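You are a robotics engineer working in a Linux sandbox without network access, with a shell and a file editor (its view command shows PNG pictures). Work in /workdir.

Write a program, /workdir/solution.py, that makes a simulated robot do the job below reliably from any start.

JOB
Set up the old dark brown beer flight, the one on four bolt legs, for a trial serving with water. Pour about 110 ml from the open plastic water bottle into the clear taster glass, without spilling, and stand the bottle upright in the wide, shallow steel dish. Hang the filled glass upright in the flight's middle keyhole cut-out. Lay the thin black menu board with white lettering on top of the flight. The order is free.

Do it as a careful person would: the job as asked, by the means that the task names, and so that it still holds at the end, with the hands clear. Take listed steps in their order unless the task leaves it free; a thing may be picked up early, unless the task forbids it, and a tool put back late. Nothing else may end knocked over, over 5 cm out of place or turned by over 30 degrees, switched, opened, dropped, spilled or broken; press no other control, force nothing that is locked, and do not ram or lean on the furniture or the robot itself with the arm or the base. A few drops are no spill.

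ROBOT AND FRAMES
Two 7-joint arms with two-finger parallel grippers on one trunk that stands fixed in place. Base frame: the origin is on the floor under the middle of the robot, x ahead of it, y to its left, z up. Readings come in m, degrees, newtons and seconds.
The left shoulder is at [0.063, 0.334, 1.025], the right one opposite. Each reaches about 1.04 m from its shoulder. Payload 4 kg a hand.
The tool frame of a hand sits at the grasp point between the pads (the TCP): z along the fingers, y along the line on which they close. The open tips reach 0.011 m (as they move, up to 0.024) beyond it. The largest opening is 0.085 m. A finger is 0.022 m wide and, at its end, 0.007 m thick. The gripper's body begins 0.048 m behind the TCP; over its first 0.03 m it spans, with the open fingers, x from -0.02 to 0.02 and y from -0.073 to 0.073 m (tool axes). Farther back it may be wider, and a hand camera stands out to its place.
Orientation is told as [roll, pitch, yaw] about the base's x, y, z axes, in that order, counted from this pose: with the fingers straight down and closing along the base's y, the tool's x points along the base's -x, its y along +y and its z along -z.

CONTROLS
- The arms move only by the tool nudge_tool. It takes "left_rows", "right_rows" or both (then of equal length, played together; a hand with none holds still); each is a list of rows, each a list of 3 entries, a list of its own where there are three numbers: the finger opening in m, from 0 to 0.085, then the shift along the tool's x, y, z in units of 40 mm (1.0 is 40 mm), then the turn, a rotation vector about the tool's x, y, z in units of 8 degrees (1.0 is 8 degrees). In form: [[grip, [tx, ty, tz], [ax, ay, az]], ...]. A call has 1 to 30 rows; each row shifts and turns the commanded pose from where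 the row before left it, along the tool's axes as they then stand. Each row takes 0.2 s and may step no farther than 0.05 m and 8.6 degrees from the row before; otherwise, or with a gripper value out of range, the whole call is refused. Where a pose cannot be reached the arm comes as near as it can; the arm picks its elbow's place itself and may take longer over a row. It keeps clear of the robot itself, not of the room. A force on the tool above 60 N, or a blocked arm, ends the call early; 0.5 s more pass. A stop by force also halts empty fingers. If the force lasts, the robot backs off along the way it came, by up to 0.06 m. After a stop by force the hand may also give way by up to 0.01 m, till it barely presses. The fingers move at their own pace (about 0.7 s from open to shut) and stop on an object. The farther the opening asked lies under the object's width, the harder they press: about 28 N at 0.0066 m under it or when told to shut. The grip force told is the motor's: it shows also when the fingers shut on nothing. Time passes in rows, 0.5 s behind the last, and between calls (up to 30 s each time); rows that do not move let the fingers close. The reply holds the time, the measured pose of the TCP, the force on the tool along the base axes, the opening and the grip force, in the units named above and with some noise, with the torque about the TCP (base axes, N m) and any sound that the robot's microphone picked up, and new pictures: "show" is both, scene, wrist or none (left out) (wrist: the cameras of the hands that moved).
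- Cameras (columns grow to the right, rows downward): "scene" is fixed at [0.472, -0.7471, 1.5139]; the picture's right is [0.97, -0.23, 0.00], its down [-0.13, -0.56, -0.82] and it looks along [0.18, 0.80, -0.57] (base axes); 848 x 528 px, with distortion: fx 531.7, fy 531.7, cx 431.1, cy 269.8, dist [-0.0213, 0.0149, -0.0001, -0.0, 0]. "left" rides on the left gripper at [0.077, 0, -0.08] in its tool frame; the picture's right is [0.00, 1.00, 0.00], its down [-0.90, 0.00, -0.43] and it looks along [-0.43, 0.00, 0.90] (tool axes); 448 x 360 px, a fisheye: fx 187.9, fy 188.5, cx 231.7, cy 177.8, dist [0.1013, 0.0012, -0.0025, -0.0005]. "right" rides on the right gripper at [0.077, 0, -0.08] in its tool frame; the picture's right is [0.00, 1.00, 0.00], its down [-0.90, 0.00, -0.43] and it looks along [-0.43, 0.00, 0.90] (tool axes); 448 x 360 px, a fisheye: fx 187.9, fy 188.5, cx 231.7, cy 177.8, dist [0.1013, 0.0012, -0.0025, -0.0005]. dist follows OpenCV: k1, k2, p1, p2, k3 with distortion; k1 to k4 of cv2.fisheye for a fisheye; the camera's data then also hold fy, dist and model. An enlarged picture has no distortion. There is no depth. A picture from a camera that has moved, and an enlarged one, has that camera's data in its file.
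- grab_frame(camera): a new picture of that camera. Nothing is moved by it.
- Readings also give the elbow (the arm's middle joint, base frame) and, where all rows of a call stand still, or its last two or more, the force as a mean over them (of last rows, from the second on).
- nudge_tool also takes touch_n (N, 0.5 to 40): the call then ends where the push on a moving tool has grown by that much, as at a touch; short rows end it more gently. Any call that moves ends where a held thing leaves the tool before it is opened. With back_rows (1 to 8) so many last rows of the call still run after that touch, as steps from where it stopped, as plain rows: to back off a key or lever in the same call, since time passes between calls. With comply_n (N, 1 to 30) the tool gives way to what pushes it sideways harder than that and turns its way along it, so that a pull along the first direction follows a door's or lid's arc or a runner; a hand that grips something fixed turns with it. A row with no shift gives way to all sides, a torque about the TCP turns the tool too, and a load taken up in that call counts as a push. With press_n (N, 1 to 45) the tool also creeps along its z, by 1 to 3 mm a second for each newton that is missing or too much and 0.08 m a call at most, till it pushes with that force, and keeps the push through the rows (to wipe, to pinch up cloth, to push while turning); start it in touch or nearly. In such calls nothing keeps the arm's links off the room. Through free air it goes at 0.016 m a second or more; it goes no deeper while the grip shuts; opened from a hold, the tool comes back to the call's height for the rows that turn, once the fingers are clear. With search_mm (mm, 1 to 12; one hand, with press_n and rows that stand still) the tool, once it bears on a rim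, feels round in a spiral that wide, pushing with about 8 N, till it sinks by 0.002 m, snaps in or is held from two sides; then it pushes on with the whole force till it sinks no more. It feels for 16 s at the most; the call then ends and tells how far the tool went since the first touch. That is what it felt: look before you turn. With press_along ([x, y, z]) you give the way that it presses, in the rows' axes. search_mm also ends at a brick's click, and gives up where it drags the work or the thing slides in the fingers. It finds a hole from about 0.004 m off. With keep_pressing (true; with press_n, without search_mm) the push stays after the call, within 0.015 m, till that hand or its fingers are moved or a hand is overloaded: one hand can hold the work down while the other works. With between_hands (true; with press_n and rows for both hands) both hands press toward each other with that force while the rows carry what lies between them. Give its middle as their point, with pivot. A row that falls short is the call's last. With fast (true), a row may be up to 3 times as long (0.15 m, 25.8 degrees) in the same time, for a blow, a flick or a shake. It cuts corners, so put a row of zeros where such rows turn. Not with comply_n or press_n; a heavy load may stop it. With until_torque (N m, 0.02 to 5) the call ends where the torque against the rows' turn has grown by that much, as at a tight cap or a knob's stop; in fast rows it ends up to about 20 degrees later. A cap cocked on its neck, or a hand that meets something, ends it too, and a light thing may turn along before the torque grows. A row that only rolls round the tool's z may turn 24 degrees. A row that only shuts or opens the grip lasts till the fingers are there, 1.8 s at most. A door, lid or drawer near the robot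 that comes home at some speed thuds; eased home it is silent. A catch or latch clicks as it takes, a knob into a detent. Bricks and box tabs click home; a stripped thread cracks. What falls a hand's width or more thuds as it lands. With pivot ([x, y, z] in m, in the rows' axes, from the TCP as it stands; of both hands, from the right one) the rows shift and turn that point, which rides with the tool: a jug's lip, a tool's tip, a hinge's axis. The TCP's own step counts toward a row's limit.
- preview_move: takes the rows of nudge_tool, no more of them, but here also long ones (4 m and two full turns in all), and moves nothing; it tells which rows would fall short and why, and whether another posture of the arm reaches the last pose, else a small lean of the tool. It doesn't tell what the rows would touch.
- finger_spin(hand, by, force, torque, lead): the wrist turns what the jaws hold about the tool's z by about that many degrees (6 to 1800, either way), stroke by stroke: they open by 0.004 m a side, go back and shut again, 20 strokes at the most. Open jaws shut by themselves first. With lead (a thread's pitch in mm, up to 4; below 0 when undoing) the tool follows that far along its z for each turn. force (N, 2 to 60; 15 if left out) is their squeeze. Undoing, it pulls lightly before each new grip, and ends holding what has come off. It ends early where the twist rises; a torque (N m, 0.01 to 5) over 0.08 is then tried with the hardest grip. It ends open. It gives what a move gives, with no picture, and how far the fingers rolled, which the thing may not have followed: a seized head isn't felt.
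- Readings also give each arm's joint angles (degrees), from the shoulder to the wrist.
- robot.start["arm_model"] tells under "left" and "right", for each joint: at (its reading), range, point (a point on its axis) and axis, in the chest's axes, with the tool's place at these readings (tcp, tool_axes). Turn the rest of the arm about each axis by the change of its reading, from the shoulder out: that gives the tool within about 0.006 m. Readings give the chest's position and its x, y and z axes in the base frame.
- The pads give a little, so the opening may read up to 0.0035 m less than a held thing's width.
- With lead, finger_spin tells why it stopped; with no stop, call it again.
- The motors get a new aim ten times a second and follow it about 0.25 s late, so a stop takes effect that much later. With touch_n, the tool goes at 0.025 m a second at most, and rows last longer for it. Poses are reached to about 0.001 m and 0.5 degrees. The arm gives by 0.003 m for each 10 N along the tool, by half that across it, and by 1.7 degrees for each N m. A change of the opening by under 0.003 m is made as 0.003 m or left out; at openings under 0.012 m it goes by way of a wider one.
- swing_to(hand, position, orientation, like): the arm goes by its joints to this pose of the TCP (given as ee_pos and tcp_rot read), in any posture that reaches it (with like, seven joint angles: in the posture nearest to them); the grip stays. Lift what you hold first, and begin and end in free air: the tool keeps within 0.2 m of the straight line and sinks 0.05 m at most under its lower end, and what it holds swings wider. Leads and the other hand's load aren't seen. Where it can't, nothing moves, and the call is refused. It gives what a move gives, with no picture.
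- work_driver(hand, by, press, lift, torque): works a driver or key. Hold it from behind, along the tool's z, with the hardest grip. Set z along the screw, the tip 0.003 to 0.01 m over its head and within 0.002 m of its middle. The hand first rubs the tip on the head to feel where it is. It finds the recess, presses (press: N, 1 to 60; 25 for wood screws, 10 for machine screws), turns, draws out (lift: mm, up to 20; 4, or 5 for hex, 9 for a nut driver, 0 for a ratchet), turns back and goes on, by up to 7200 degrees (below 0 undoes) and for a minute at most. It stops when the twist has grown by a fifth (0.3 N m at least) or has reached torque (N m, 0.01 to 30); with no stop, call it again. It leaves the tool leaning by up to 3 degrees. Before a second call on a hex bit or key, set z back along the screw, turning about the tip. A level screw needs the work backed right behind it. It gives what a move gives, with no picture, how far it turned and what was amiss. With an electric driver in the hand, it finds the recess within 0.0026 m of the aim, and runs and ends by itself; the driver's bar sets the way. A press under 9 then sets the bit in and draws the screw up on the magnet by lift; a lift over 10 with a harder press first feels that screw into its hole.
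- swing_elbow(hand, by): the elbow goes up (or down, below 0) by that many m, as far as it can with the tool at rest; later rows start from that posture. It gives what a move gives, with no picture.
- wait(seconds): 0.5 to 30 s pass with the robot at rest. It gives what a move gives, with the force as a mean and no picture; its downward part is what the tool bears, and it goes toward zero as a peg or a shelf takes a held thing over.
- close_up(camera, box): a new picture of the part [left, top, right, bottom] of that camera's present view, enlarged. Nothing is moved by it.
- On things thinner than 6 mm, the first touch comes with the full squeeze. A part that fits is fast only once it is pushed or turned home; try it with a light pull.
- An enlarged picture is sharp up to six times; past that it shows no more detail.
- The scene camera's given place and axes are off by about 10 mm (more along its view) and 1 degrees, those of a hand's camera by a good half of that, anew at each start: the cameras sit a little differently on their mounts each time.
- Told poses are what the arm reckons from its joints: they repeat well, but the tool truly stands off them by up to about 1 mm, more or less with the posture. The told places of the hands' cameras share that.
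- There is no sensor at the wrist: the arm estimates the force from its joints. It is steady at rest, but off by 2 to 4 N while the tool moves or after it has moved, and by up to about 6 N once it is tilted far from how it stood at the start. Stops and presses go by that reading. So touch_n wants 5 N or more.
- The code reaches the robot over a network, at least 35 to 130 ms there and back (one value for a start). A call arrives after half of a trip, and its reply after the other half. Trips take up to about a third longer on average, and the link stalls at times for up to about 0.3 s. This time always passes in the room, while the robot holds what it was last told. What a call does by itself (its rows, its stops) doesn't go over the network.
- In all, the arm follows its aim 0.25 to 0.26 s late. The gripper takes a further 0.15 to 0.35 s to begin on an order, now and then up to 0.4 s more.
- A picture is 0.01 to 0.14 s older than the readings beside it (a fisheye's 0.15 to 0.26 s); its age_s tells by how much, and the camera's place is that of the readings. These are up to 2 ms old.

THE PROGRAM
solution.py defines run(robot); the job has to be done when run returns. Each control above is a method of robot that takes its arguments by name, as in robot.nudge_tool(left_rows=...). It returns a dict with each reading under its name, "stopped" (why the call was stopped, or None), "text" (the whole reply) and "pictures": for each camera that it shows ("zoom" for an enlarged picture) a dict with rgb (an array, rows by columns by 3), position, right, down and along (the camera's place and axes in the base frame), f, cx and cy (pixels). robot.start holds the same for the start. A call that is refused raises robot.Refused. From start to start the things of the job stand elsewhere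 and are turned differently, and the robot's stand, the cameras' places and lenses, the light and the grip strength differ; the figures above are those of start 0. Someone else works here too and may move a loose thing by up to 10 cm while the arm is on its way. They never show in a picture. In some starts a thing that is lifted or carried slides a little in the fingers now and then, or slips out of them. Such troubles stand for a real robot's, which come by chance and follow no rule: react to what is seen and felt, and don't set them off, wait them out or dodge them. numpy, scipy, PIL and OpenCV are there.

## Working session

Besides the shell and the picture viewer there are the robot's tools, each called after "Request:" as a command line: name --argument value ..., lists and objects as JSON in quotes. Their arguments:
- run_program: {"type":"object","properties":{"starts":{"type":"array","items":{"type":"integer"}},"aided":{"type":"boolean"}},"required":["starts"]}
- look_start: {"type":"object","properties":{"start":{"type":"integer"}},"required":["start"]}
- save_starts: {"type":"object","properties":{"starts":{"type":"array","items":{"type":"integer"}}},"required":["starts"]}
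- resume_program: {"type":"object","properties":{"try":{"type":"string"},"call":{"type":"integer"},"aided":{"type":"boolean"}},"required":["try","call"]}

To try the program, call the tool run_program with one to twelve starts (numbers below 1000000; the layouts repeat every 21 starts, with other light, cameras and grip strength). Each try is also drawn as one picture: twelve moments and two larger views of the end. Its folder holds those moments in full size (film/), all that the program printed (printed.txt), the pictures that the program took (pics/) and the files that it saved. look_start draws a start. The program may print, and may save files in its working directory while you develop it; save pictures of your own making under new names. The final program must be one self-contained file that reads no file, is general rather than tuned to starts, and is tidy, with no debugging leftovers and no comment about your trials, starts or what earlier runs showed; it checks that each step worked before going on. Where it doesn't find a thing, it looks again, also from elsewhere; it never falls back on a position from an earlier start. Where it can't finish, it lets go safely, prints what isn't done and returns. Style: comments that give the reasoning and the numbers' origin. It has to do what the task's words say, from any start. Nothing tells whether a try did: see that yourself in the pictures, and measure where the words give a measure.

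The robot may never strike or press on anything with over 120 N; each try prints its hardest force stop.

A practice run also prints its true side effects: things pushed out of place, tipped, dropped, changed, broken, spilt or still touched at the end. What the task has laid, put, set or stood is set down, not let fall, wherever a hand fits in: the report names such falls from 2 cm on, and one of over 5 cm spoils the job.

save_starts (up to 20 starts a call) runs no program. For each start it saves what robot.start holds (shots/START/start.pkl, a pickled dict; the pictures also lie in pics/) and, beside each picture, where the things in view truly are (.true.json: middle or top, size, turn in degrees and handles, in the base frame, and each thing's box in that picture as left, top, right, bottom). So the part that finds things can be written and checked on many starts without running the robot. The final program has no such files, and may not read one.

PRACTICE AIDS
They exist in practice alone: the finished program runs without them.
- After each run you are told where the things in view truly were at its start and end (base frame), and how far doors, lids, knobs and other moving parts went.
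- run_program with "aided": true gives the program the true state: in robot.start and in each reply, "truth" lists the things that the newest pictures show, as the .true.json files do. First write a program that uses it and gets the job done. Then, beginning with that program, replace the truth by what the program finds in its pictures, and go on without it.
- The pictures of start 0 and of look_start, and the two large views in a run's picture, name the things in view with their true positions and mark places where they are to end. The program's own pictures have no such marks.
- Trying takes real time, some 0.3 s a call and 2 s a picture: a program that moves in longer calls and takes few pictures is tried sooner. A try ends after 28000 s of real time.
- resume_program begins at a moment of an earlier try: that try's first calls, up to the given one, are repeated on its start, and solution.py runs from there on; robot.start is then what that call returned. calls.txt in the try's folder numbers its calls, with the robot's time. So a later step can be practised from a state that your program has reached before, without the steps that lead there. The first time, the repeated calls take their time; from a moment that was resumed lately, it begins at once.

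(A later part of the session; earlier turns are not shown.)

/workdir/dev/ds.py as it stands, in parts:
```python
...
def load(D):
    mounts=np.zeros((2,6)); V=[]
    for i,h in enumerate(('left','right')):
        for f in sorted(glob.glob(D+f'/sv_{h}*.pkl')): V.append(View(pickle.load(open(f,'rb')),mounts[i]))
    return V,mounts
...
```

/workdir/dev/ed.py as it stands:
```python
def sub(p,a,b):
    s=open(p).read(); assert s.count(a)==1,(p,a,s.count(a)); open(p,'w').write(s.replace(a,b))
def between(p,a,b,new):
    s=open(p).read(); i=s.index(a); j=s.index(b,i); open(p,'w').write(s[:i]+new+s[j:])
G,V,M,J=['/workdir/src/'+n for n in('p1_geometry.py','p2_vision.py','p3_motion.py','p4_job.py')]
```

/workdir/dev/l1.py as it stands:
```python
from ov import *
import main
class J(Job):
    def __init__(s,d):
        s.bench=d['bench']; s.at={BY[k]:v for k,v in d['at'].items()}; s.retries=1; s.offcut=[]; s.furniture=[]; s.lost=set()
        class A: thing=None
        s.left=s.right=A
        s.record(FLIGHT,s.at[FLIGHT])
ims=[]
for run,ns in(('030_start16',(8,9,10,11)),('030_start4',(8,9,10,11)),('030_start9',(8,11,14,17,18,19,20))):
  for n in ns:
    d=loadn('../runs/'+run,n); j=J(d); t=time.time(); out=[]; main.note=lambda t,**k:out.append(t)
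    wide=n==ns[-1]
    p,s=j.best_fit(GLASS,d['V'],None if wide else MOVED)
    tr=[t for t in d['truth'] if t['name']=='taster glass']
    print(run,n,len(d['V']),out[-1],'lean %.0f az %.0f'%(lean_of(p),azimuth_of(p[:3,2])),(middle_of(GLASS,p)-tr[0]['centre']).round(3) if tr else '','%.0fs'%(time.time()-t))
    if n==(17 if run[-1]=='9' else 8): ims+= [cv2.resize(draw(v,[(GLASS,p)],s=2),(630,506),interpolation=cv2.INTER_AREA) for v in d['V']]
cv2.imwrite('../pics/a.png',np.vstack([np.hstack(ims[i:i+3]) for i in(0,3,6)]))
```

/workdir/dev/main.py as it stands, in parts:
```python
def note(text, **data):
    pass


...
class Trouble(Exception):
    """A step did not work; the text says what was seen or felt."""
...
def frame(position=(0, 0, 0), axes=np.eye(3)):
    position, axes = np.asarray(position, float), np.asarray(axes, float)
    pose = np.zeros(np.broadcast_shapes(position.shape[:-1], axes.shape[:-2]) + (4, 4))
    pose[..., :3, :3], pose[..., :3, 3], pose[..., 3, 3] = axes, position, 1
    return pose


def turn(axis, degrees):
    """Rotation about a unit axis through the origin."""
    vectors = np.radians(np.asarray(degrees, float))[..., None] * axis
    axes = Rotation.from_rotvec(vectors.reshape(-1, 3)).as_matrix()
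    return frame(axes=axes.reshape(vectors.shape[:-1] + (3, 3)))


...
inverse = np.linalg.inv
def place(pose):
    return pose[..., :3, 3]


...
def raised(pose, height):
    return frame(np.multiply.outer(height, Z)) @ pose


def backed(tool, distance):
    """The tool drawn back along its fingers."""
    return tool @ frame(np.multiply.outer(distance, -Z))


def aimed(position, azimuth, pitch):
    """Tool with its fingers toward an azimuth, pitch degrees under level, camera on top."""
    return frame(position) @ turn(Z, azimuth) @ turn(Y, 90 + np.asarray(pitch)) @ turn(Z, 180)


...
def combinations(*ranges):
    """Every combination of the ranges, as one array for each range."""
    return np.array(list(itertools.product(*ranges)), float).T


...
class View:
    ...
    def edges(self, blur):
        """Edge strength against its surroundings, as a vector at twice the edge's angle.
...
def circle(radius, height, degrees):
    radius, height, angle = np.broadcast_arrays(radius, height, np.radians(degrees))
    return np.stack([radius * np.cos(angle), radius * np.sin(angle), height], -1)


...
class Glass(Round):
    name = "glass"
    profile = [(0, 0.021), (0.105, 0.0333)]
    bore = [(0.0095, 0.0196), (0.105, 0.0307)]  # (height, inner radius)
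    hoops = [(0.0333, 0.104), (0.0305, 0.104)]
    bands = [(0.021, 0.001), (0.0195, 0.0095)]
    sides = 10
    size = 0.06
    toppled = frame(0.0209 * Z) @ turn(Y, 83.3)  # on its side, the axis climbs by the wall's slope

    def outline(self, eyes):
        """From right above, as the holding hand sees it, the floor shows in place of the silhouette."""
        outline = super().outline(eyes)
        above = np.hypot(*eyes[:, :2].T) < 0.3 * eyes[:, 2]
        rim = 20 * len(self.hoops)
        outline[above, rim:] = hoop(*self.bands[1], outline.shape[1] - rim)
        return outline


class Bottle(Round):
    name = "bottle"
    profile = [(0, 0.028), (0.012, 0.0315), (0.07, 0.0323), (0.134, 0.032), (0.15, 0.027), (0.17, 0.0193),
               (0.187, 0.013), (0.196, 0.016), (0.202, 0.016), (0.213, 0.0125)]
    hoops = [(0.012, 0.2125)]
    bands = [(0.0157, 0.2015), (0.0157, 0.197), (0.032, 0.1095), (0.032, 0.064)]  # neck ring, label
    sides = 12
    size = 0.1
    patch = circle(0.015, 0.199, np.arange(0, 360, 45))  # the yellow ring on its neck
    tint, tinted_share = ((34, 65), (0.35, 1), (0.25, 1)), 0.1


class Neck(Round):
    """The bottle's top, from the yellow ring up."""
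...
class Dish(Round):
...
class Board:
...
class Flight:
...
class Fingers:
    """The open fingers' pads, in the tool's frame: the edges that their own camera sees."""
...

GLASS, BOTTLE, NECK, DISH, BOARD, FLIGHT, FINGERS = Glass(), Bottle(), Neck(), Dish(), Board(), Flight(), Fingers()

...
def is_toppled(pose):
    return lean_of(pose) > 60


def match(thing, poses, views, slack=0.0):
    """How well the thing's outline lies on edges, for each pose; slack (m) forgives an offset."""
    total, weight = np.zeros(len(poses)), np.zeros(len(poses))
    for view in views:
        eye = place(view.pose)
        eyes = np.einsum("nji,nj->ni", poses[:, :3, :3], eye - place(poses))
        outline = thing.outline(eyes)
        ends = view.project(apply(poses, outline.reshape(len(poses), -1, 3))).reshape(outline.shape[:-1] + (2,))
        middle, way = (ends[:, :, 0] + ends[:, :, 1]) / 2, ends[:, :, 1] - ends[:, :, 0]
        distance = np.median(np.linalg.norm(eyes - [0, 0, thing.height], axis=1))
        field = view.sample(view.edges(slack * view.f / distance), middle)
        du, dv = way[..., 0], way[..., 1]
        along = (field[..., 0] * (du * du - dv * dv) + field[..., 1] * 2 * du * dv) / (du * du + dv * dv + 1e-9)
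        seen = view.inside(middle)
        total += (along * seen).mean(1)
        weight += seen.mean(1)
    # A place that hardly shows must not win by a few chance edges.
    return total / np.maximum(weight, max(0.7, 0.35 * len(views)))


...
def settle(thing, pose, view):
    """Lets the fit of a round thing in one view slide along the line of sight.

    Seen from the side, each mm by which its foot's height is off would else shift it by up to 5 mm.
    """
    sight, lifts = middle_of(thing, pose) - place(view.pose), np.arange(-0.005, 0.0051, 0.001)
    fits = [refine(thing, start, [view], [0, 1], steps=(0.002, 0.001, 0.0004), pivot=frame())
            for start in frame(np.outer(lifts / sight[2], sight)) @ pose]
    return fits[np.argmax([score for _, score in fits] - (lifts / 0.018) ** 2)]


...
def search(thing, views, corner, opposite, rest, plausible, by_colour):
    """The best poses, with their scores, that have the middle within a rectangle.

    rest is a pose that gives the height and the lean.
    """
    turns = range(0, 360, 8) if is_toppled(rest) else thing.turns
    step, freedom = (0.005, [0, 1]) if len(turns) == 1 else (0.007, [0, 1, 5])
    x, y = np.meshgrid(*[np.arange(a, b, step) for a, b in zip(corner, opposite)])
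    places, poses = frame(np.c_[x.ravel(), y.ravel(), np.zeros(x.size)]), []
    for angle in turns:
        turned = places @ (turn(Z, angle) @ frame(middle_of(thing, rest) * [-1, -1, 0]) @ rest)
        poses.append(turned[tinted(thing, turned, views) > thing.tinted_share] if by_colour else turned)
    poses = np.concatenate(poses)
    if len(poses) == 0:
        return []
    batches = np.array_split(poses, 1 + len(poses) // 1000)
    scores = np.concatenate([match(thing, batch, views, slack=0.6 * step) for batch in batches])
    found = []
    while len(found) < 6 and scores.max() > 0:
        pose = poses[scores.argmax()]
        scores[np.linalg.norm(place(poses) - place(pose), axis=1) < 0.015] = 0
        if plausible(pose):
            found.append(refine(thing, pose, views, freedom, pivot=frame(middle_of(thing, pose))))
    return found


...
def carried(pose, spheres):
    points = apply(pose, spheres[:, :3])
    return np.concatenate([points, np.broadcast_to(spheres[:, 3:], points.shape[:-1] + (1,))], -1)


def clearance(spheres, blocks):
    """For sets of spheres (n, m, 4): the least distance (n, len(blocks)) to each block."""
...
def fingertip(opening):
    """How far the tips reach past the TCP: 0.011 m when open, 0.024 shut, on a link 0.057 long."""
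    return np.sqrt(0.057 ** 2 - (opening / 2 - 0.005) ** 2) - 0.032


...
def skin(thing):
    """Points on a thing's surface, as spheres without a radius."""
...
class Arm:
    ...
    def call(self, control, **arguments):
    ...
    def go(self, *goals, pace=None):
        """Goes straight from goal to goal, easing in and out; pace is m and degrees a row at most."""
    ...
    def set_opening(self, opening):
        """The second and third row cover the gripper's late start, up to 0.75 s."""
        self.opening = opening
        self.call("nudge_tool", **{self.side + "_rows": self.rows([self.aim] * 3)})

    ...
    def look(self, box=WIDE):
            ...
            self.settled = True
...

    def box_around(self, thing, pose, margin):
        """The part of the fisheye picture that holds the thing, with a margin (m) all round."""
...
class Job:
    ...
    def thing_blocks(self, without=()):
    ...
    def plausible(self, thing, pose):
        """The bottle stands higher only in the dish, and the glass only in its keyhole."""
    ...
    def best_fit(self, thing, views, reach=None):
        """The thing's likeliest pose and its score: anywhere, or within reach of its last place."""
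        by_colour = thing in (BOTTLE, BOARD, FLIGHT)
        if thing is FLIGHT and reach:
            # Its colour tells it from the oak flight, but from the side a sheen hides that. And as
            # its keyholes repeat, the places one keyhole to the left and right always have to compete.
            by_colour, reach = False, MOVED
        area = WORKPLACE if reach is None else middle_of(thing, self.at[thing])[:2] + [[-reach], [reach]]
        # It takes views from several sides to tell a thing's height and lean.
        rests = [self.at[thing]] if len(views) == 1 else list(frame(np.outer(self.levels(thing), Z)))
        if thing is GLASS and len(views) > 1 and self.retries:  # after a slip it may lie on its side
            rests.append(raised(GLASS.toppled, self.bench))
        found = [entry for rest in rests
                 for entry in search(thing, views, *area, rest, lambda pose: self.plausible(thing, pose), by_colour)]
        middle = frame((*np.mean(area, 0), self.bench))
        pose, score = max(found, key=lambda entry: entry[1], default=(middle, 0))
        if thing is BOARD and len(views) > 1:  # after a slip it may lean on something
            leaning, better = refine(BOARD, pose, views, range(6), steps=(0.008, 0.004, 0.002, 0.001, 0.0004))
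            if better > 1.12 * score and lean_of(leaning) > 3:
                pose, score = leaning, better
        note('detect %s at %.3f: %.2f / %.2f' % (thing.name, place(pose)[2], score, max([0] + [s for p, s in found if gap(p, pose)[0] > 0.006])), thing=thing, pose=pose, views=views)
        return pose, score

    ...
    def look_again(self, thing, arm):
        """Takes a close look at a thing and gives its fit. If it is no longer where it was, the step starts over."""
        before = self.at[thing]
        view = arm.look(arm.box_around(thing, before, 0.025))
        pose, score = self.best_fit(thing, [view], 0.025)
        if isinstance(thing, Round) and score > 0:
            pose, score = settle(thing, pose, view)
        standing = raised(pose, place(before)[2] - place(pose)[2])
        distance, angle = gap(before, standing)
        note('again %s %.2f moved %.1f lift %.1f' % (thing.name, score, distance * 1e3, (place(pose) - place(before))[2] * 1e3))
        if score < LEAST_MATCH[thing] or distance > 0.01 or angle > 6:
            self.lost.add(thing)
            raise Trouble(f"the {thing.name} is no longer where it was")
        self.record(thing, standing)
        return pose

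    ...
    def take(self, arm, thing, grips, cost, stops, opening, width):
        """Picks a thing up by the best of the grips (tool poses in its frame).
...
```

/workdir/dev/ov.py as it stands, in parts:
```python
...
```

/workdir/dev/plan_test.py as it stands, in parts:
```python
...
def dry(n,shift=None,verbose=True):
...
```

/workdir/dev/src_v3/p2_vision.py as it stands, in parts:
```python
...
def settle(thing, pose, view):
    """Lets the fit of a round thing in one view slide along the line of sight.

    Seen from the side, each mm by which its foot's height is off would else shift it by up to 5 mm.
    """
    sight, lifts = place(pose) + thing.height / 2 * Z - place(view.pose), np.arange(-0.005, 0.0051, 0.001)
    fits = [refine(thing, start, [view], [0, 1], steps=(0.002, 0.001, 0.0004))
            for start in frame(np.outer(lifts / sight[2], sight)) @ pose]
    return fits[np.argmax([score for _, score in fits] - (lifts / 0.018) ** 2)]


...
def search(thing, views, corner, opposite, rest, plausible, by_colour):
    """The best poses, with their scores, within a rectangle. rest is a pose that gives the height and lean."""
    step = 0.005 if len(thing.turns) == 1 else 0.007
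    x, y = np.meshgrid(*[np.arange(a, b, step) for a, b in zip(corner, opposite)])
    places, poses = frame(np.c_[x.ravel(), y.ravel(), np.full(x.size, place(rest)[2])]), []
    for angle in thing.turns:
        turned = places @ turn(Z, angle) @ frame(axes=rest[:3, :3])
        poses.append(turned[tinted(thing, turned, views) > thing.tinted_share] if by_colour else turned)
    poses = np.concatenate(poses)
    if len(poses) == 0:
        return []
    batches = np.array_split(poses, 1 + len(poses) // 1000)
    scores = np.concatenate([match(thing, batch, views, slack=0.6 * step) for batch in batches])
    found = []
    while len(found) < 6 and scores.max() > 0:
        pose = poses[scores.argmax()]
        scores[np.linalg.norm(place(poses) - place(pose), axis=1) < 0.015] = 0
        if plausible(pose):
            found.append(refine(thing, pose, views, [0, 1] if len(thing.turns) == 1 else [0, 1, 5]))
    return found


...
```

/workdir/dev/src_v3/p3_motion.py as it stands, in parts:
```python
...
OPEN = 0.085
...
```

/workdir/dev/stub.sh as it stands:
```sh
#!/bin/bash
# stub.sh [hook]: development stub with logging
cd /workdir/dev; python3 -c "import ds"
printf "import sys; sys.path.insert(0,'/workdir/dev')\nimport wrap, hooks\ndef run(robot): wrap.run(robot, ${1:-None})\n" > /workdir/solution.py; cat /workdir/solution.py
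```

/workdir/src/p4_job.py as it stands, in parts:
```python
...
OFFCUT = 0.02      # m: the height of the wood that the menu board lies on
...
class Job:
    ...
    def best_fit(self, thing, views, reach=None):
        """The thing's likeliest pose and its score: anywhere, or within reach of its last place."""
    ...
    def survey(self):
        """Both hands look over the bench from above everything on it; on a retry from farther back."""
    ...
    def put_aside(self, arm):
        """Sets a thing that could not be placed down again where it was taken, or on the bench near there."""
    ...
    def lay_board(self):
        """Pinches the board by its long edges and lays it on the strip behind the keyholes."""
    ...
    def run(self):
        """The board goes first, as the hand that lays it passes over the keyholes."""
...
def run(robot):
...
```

```bash
cd /workdir/dev; cat > e9.py <<'EOF'
from ed import *
sub(V,'''    toppled = frame(0.0209 * Z) @ turn(Y, 83.3)  # on its side, the axis climbs by the wall's slope
''','')
sub(V,'''class Bottle(Round):''','''class ToppledGlass(Round):
    """The glass on its side. Seen so, its edges are as straight as many others, so each part has to show."""

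    rest = frame(0.0209 * Z) @ turn(Y, 83.3)  # its axis climbs by the wall's slope
    turns = range(0, 360, 8)
    profile, hoops, bands, sides, size = Glass.profile, Glass.hoops[:1], Glass.bands[:1], 10, 0.06
    parts = 20, 27, 37  # the strokes with which the foot and the two sides begin


class Bottle(Round):''')
sub(V,'''GLASS, BOTTLE, NECK, DISH, BOARD, FLIGHT, FINGERS = Glass(), Bottle(), Neck(), Dish(), Board(), Flight(), Fingers()''','''GLASS, BOTTLE, DISH, BOARD, FLIGHT = Glass(), Bottle(), Dish(), Board(), Flight()
TOPPLED_GLASS, NECK, FINGERS = ToppledGlass(), Neck(), Fingers()''')
sub(V,'''    total, weight = np.zeros(len(poses)), np.zeros(len(poses))
    for view in views:
        eye = place(view.pose)''','''    total, weight = 0, 0
    for view in views:
        eye = place(view.pose)''')
sub(V,'''        total += (along * seen).mean(1)
        weight += seen.mean(1)
    # A place that hardly shows must not win by a few chance edges.
    return total / np.maximum(weight, max(0.7, 0.35 * len(views)))''','''        total, weight = total + along * seen, weight + seen.mean(1)
    parts = [np.maximum(part.mean(1), 0) for part in np.split(total, getattr(thing, "parts", ()), 1)]
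    # A place that hardly shows must not win by a few chance edges.
    return np.prod(parts, 0) ** (1 / len(parts)) / np.maximum(weight, max(0.7, 0.35 * len(views)))''')
sub(V,''', steps=(0.002, 0.001, 0.0004), pivot=frame())''',''', steps=(0.002, 0.001, 0.0004))''')
sub(V,'''    turns = range(0, 360, 8) if is_toppled(rest) else thing.turns
    step, freedom = (0.005, [0, 1]) if len(turns) == 1 else (0.007, [0, 1, 5])''','''    step, freedom = (0.005, [0, 1]) if len(thing.turns) == 1 else (0.007, [0, 1, 5])''')
sub(V,"for angle in turns:","for angle in thing.turns:")
sub(J,"raised(GLASS.toppled, self.bench)","raised(TOPPLED_GLASS.rest, self.bench)")
sub(J,'''        found = [entry for rest in rests
                 for entry in search(thing, views, *area, rest, lambda pose: self.plausible(thing, pose), by_colour)]
''','''        found = []
        for rest in rests:
            shape = TOPPLED_GLASS if thing is GLASS and is_toppled(rest) else thing
            found += search(shape, views, *area, rest, lambda pose: self.plausible(thing, pose), by_colour)
''')
sub(J,"if isinstance(thing, Round) and score > 0:","if isinstance(thing, Round) and not is_toppled(pose):")
EOF
python3 e9.py; python3 -c "import ds"; python3 l1.py
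```

```text
030_start16 8 3 detect glass at 0.880: 0.94 / 0.33 lean 83 az 86 [ 0.001  0.001 -0.001] 2s
030_start16 9 4 detect glass at 0.880: 0.86 / 0.26 lean 83 az 86 [ 0.001  0.001 -0.001] 2s
030_start16 10 5 detect glass at 0.880: 0.86 / 0.29 lean 83 az 86 [ 0.     0.001 -0.001] 3s
030_start16 11 5 detect glass at 0.880: 0.80 / 0.47 lean 83 az 87 [ 0.001  0.001 -0.001] 24s
030_start4 8 3 detect glass at 0.881: 0.93 / 0.34 lean 83 az 115 [ 0. -0. -0.] 2s
030_start4 9 4 detect glass at 0.881: 0.94 / 0.34 lean 83 az 115 [ 0. -0. -0.] 2s
030_start4 10 5 detect glass at 0.881: 0.89 / 0.41 lean 83 az 115 [-0.    -0.001 -0.   ] 3s
030_start4 11 5 detect glass at 0.881: 0.88 / 0.52 lean 83 az 114 [ 0.001 -0.001 -0.   ] 26s
030_start9 8 3 detect glass at 0.860: 0.56 / 0.20 lean 0 az 0 [-0.001  0.001 -0.001] 2s
030_start9 11 3 detect glass at 0.860: 0.67 / 0.33 lean 0 az 0 [-0.     0.001 -0.001] 2s
030_start9 14 3 detect glass at 0.860: 0.47 / 0.24 lean 0 az 0 [-0.001 -0.    -0.001] 2s
030_start9 17 3 detect glass at 0.880: 0.67 / 0.30 lean 83 az -84 [-0.001 -0.    -0.   ] 2s
030_start9 18 4 detect glass at 0.880: 0.63 / 0.27 lean 83 az -84 [-0.001 -0.    -0.   ] 3s
030_start9 19 5 detect glass at 0.880: 0.61 / 0.26 lean 83 az -84 [-0.001 -0.    -0.   ] 3s
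030_start9 20 5 detect glass at 0.880: 0.46 / 0.43 lean 83 az 145 [ 0.525 -0.329 -0.   ] 26s
```

```bash
cd /workdir/dev; cat > l4.py <<'EOF'
from plan_test import *
import plan_test
rng=np.random.default_rng(int(sys.argv[1]))
for i in range(int(sys.argv[2])):
    n=int(rng.integers(21)); info={}
    def shift(job):
        job.pour=job.stand_bottle=lambda:None
        bl=np.array(job.thing_blocks(without=(GLASS,))+job.furniture)
        job.at[BOARD]=job.at[BOARD]
        while True:
            az=rng.uniform(-180,180); c=place(job.at[GLASS])+circle(rng.uniform(.03,.1),0,rng.uniform(0,360))
            p=frame(c)@turn(Z,az)@frame(-.052*X)@TOPPLED_GLASS.rest
            if clearance(carried(p,skin(GLASS))[None],bl).min()>.003 and c[0]>place(job.at[FLIGHT])[0]-.38: break
        info.update(az=az,c=c,room=clearance(carried(p,skin(GLASS))[None],bl).min()); job.at[GLASS]=p
    res,out,t,job=dry(n,shift)
    i=[k for k,o in enumerate(out) if o.startswith('take the glass')]
    print(n,'az %.0f'%info['az'],info['c'][:2].round(2),'room %.3f'%info['room'],res,' | '.join(o for o in out[i[0]:] if o.startswith(('take','put'))) if i else '',flush=True)
EOF
python3 l4.py 1 20 > /tmp/a.txt & python3 l4.py 2 20 > /tmp/b.txt; wait; cat /tmp/a.txt /tmp/b.txt | cut -c1-200
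```

```text
9 az -68 [0.46 0.09] room 0.054 FAIL there is no clear way to take the glass take the glass: 0 of 60, cost inf
10 az 91 [0.6  0.08] room 0.010 ok take the glass: 10 of 60, cost 1.7 | put the glass down: 44 of 117, cost 2.9 | put spot 4 level 0.14 swerve 0.00 az -40 lean 0
9 az -71 [0.47 0.19] room 0.012 ok take the glass: 2 of 60, cost 6.9 | put the glass down: 67 of 117, cost 2.7 | put spot 10 level 0.14 swerve 0.00 az 20 lean 0
16 az -35 [0.45 0.22] room 0.015 FAIL there is no clear way to take the glass take the glass: 0 of 60, cost inf
0 az 166 [0.57 0.02] room 0.016 ok take the glass: 9 of 60, cost 5.2 | put the glass down: 18 of 117, cost 3.5 | put spot 5 level 0.14 swerve 0.00 az -30 lean 0
15 az 6 [0.61 0.06] room 0.039 FAIL there is no clear way to take the glass take the glass: 0 of 60, cost inf
9 az 41 [0.52 0.16] room 0.005 ok take the glass: 1 of 60, cost 20.1 | put the glass down: 60 of 117, cost 3.9 | put spot 10 level 0.14 swerve 0.00 az 20 lean 0
16 az 10 [0.51 0.19] room 0.008 FAIL there is no clear way to take the glass take the glass: 0 of 60, cost inf
9 az 127 [0.43 0.21] room 0.051 ok take the glass: 11 of 60, cost 2.0 | put the glass down: 79 of 117, cost 2.8 | put spot 7 level 0.14 swerve 0.00 az -10 lean 0
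13 az 122 [0.42 0.01] room 0.066 ok take the glass: 14 of 60, cost 2.3 | put the glass down: 79 of 117, cost 2.8 | put spot 8 level 0.14 swerve 0.00 az 0 lean 0
20 az 103 [ 0.65 -0.09] room 0.034 ok take the glass: 6 of 60, cost 8.8 | put the glass down: 49 of 117, cost 3.5 | put spot 3 level 0.14 swerve 0.00 az -50 lean 0
15 az -111 [0.66 0.06] room 0.009 ok take the glass: 2 of 60, cost 6.0 | put the glass down: 62 of 117, cost 3.6 | put spot 11 level 0.25 swerve 0.00 az 30 lean 0
14 az 136 [0.49 0.1 ] room 0.047 ok take the glass: 13 of 60, cost 2.3 | put the glass down: 65 of 117, cost 2.7 | put spot 8 level 0.14 swerve 0.00 az 0 lean 0
18 az -177 [0.44 0.05] room 0.063 ok take the glass: 15 of 60, cost 0.9 | put the glass down: 43 of 117, cost 2.5 | put spot 6 level 0.14 swerve 0.00 az -20 lean 0
8 az -79 [0.49 0.01] room 0.042 FAIL there is no clear way to take the glass take the glass: 0 of 60, cost inf
17 az 110 [0.47 0.03] room 0.010 ok take the glass: 8 of 60, cost 6.4 | put the glass down: 62 of 117, cost 2.8 | put spot 7 level 0.14 swerve 0.00 az -10 lean 0
0 az 142 [0.59 0.01] room 0.015 ok take the glass: 14 of 60, cost 6.1 | put the glass down: 32 of 117, cost 4.0 | put spot 9 level 0.14 swerve 0.00 az 10 lean 0
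10 az 118 [ 0.59 -0.06] room 0.065 ok take the glass: 15 of 60, cost 2.1 | put the glass down: 50 of 117, cost 2.5 | put spot 4 level 0.14 swerve 0.00 az -40 lean 0
5 az 97 [ 0.53 -0.09] room 0.052 ok take the glass: 14 of 60, cost 1.8 | put the glass down: 58 of 117, cost 2.8 | put spot 3 level 0.14 swerve 0.00 az -50 lean 0
5 az -157 [0.55 0.03] room 0.021 ok take the glass: 13 of 60, cost 0.8 | put the glass down: 53 of 117, cost 3.5 | put spot 10 level 0.25 swerve 0.00 az 20 lean 0
17 az -73 [ 0.49 -0.  ] room 0.028 FAIL there is no clear way to take the glass take the glass: 0 of 60, cost inf
5 az 36 [0.54 0.03] room 0.011 FAIL there is no clear way to take the glass take the glass: 0 of 60, cost inf
18 az -126 [0.42 0.08] room 0.058 ok take the glass: 9 of 60, cost 1.0 | put the glass down: 82 of 117, cost 2.6 | put spot 11 level 0.14 swerve 0.00 az 30 lean 0
1 az -28 [0.56 0.08] room 0.025 FAIL there is no clear way to take the glass take the glass: 0 of 60, cost inf
18 az -39 [0.43 0.16] room 0.036 FAIL there is no clear way to take the glass take the glass: 0 of 60, cost inf
14 az -65 [0.41 0.06] room 0.113 FAIL there is no clear way to take the glass take the glass: 0 of 60, cost inf
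11 az 138 [0.58 0.  ] room 0.048 ok take the glass: 13 of 60, cost 3.0 | put the glass down: 47 of 117, cost 2.6 | put spot 4 level 0.14 swerve 0.00 az -40 lean 0
14 az 52 [0.45 0.03] room 0.095 ok take the glass: 8 of 60, cost 2.8 | put the glass down: 78 of 117, cost 3.5 | put spot 3 level 0.14 swerve 0.00 az -50 lean 0
16 az 130 [0.5  0.13] room 0.018 ok take the glass: 12 of 60, cost 4.9 | put the glass down: 65 of 117, cost 2.5 | put spot 8 level 0.14 swerve 0.00 az -0 lean 0
12 az 41 [0.54 0.12] room 0.005 FAIL there is no clear way to take the glass take the glass: 0 of 60, cost inf
2 az -58 [0.5  0.13] room 0.023 FAIL there is no clear way to take the glass take the glass: 0 of 60, cost inf
14 az -144 [0.49 0.01] room 0.047 ok take the glass: 10 of 60, cost 1.1 | put the glass down: 67 of 117, cost 2.9 | put spot 11 level 0.14 swerve 0.00 az 30 lean 0
12 az 171 [0.64 0.04] room 0.007 ok take the glass: 13 of 60, cost 0.8 | put the glass down: 26 of 117, cost 3.6 | put spot 6 level 0.14 swerve 0.00 az -20 lean 0
9 az -33 [0.45 0.18] room 0.017 FAIL there is no clear way to take the glass take the glass: 0 of 60, cost inf
10 az 37 [0.67 0.02] room 0.018 FAIL there is no clear way to take the glass take the glass: 0 of 60, cost inf
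3 az 120 [ 0.53 -0.01] room 0.033 ok take the glass: 15 of 60, cost 2.1 | put the glass down: 56 of 117, cost 2.6 | put spot 3 level 0.14 swerve 0.00 az -50 lean 0
11 az 43 [0.59 0.04] room 0.045 FAIL there is no clear way to take the glass take the glass: 0 of 60, cost inf
10 az 90 [ 0.58 -0.03] room 0.090 ok take the glass: 11 of 60, cost 1.8 | put the glass down: 46 of 117, cost 2.9 | put spot 4 level 0.14 swerve 0.00 az -40 lean 0
4 az 167 [ 0.4  -0.15] room 0.023 ok take the glass: 14 of 60, cost 0.9 | put the glass down: 27 of 117, cost 2.5 | put spot 5 level 0.14 swerve 0.00 az -30 lean 0
10 az 20 [0.63 0.05] room 0.049 FAIL there is no clear way to take the glass take the glass: 0 of 60, cost inf
```

```bash
cd /workdir/dev; cat > e9.py <<'EOF'
from ed import *
between(J,'''            azimuth, pitch = combinations(range(-120, 76, 10), (25, 35, 45))''','''        azimuth = np.arange(-80, 41, 10)''','''            if is_toppled(self.at[GLASS]):  # its own x points down, so the hand comes from above
                axes, (azimuth, pitch) = np.eye(3), combinations(range(-20, 21, 10), range(0, 41, 8))
            else:
                axes, (azimuth, pitch) = self.at[GLASS][:3, :3].T, combinations(range(-120, 76, 10), (25, 35, 45))
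            # As low as it can be with the fingertips 7 mm over the plank when the glass hangs.
            below = 0.011 * np.cos(np.radians(pitch)) + fingertip(0.064) * np.sin(np.radians(pitch))
            grips = frame(axes=axes) @ aimed(np.outer(sunk + 0.007 + below, Z), azimuth, pitch)
            cost = abs(pitch - 30) / 10 + ((azimuth + 20) / 70) ** 2
            self.take(arm, GLASS, grips, cost, stops=(0.12, 0.06), opening=OPEN, width=0.063)
''')
EOF
python3 e9.py; python3 -c "import ds"; python3 l4.py 1 20 > /tmp/a.txt & python3 l4.py 2 20 > /tmp/b.txt; wait; cat /tmp/a.txt /tmp/b.txt | cut -c1-200 | grep -v -E "az -?1[0-9][0-9] \["
```

```text
9 az -68 [0.46 0.09] room 0.054 ok take the glass: 9 of 30, cost 3.0 | put the glass down: 67 of 117, cost 4.9 | put spot 11 level 0.14 swerve 0.00 az 30 lean 0
10 az 91 [0.6  0.08] room 0.010 ok take the glass: 17 of 30, cost 1.4 | put the glass down: 45 of 117, cost 3.0 | put spot 3 level 0.14 swerve 0.00 az -50 lean 0
9 az -71 [0.47 0.19] room 0.012 ok take the glass: 12 of 30, cost 5.7 | put the glass down: 67 of 117, cost 3.2 | put spot 11 level 0.14 swerve 0.00 az 30 lean 0
16 az -35 [0.45 0.22] room 0.015 ok take the glass: 13 of 30, cost 3.1 | put the glass down: 72 of 117, cost 4.9 | put spot 11 level 0.14 swerve 0.00 az 30 lean 0
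15 az 6 [0.61 0.06] room 0.039 FAIL there is no clear way to take the glass take the glass: 0 of 30, cost inf
9 az 41 [0.52 0.16] room 0.005 ok take the glass: 10 of 30, cost 9.0 | put the glass down: 46 of 117, cost 4.3 | put spot 10 level 0.14 swerve 0.00 az 20 lean 0
16 az 10 [0.51 0.19] room 0.008 ok take the glass: 5 of 30, cost 7.7 | put the glass down: 28 of 117, cost 9.5 | put spot 11 level 0.14 swerve 0.00 az 30 lean 0
8 az -79 [0.49 0.01] room 0.042 ok take the glass: 6 of 30, cost 3.2 | put the glass down: 49 of 117, cost 11.4 | put spot 8 level 0.14 swerve 0.12 az 0 lean 0
5 az 97 [ 0.53 -0.09] room 0.052 ok take the glass: 20 of 30, cost 1.5 | put the glass down: 60 of 117, cost 3.0 | put spot 3 level 0.14 swerve 0.00 az -50 lean 0
17 az -73 [ 0.49 -0.  ] room 0.028 ok take the glass: 6 of 30, cost 3.2 | put the glass down: 27 of 117, cost 11.5 | put spot 11 level 0.25 swerve 0.00 az 30 lean 0
5 az 36 [0.54 0.03] room 0.011 ok take the glass: 1 of 30, cost 16.0 | put the glass down: 24 of 117, cost 8.4 | put spot 10 level 0.14 swerve 0.00 az 20 lean 0
1 az -28 [0.56 0.08] room 0.025 ok take the glass: 5 of 30, cost 5.6 | put the glass down: 48 of 117, cost 9.8 | put spot 11 level 0.14 swerve 0.00 az 30 lean 0
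18 az -39 [0.43 0.16] room 0.036 ok take the glass: 13 of 30, cost 2.5 | put the glass down: 76 of 117, cost 4.9 | put spot 11 level 0.14 swerve 0.00 az 30 lean 0
14 az -65 [0.41 0.06] room 0.113 ok take the glass: 11 of 30, cost 2.6 | put the glass down: 64 of 117, cost 5.7 | put spot 11 level 0.14 swerve 0.00 az 30 lean 0
14 az 52 [0.45 0.03] room 0.095 ok take the glass: 18 of 30, cost 2.6 | put the glass down: 78 of 117, cost 3.2 | put spot 3 level 0.14 swerve 0.00 az -50 lean 0
12 az 41 [0.54 0.12] room 0.005 ok take the glass: 2 of 30, cost 11.3 | put the glass down: 22 of 117, cost 9.3 | put spot 11 level 0.14 swerve 0.00 az 30 lean 0
2 az -58 [0.5  0.13] room 0.023 ok take the glass: 9 of 30, cost 3.4 | put the glass down: 59 of 117, cost 11.4 | put spot 11 level 0.07 swerve -0.12 az 30 lean 0
9 az -33 [0.45 0.18] room 0.017 ok take the glass: 13 of 30, cost 2.6 | put the glass down: 72 of 117, cost 5.0 | put spot 11 level 0.14 swerve 0.00 az 30 lean 0
10 az 37 [0.67 0.02] room 0.018 ok take the glass: 1 of 30, cost 16.3 | put the glass down: 37 of 117, cost 9.9 | put spot 11 level 0.14 swerve 0.00 az 30 lean 0
11 az 43 [0.59 0.04] room 0.045 ok take the glass: 5 of 30, cost 5.2 | put the glass down: 27 of 117, cost 9.6 | put spot 11 level 0.14 swerve 0.00 az 30 lean 0
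10 az 90 [ 0.58 -0.03] room 0.090 ok take the glass: 15 of 30, cost 1.5 | put the glass down: 48 of 117, cost 3.0 | put spot 3 level 0.14 swerve 0.00 az -50 lean 0
10 az 20 [0.63 0.05] room 0.049 ok take the glass: 3 of 30, cost 5.8 | put the glass down: 40 of 117, cost 9.9 | put spot 11 level 0.14 swerve 0.00 az 30 lean 0/workdir/dev/main.py:791: UserWarning: Gimbal lock detected. Setting third angle to zero since it is not possible to uniquely determine all angles.
  stopped = self.follow(poses)
/workdir/dev/main.py:1271: UserWarning: Gimbal lock detected. Setting third angle to zero since it is not possible to uniquely determine all angles.
  arm.follow(raised(goal, heights), touch_n=7)
/workdir/dev/main.py:791: UserWarning: Gimbal lock detected. Setting third angle to zero since it is not possible to uniquely determine all angles.
  stopped = self.follow(poses)
/workdir/dev/main.py:1271: UserWarning: Gimbal lock detected. Setting third angle to zero since it is not possible to uniquely determine all angles.
  arm.follow(raised(goal, heights), touch_n=7)
```

```bash
cd /workdir/dev; sed -i 's/range(0, 41, 8))/range(3, 41, 8))/' ../src/p4_job.py; cat >> hooks.py <<'EOF'
def pinch_trials(job):
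    """how long does a tip pinch hold a board that lies flat on the bench?"""
    arm=job.left; w=.05
    job.survey()
    class Stop(Exception): pass
    def put(*a,**k): raise Stop
    job.put=put
    try: job.lay_board()
    except Stop: pass
    job.at[BOARD]=frame((-.088,0,-OFFCUT))@job.at[BOARD]
    job.put_aside(arm)
    for lean,depth,squeeze in[(0,.002,.015),(0,.005,.015),(0,.009,.015),(0,.005,.003),(12,.002,.015),(12,.005,.015),(12,.009,.015),(25,.005,.015),(25,.009,.015),(25,.005,.003),(5,.005,.015)]:
        reach=fingertip(w)*np.cos(np.radians(lean))+.011*np.sin(np.radians(lean))
        side=1 if (job.at[BOARD][:3,0]@X)>0 else -1
        grip=aimed((0,0,reach-depth),-90*side,90-lean); arm.opening=w+.024
        try:
            arm.go(backed(job.at[BOARD]@grip,.07)); job.at[BOARD]=job.best_fit(BOARD,[arm.look(arm.box_around(BOARD,job.at[BOARD],.04))],.04)[0]
            arm.go(job.at[BOARD]@grip,pace=(.015,4)); arm.set_opening(w-squeeze); w1=arm.width; f=job.readings['left_contact_force']
            arm.slipped=False; base=arm.aim; t0=job.readings['t']; res='held'
            try:
                arm.go(raised(base,depth+.008),pace=(.008,4)); up=arm.aim
                for k in range(4):
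                    if arm.width<w-.003 and squeeze>.01: res='gone at %d'%k; break
                    arm.go(raised(up,.01)@frame((.02,0,0))@turn(Z,8),raised(up,.01)@frame((-.02,0,0))@turn(Z,-8),up,pace=(.02,5))
            except Trouble as e: res='dropped'
            main.note('HOOK lean %d depth %.3f squeeze %.3f: width %.4f force %s grip %.0f %s after %.1f width %.4f'%(lean,depth,squeeze,w1,f,job.readings['left_grasp_force'],res,job.readings['t']-t0,arm.width))
            arm.go(raised(base,depth),pace=(.008,4)); arm.set_opening(.07); arm.go(backed(arm.aim,.04))
        except Trouble as e: main.note('HOOK %s'%e)
def topple_glass(job):
    """lets the empty glass go, leaning, so that it topples; the program has to hang it all the same"""
    rng=np.random.default_rng(int(abs(job.readings['right_joint angles'][0]*1000)))
    left=[2]; op=job.put
    def put(arm,sup,*a,**k):
        if arm.thing is GLASS and left[0]==2:
            left[0]=0; g=arm.aim@inverse(arm.grip); az=rng.uniform(-100,100)
            arm.go(raised(frame(place(g))@turn(circle(1,0,az+90),20)@frame(-place(g))@arm.aim,-.012),pace=(.01,3))
            arm.set_opening(OPEN); arm.slipped=True; arm.call('wait',seconds=2); main.note('HOOK toppled toward %.0f'%az)
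            raise Trouble('hook')
        return op(arm,sup,*a,**k)
    job.put=put
    job.lay_board=job.pour=job.stand_bottle=lambda:None
    job.run()
def mixed(job):
    k=round(job.readings['right_joint angles'][0],1)
    main.note('HOOK key %s'%k)
    (pinch_trials if k in PINCH else topple_glass)(job)
import pickle
PINCH=[round(pickle.load(open('/workdir/shots/%d/start.pkl'%n,'rb'))['right_joint angles'][0],1) for n in(15,)]
EOF
./stub.sh hooks.mixed; python3 -c "
import pickle
print([(n,pickle.load(open('/workdir/shots/%d/start.pkl'%n,'rb'))['right_joint angles'][0]) for n in (15,13,14,10,5,18)])"
```

```text
import sys; sys.path.insert(0,'/workdir/dev')
import wrap, hooks
def run(robot): wrap.run(robot, hooks.mixed)
[(15, 34.0), (13, 33.9), (14, 40.4), (10, 31.8), (5, 29.4), (18, -7.0)]
```

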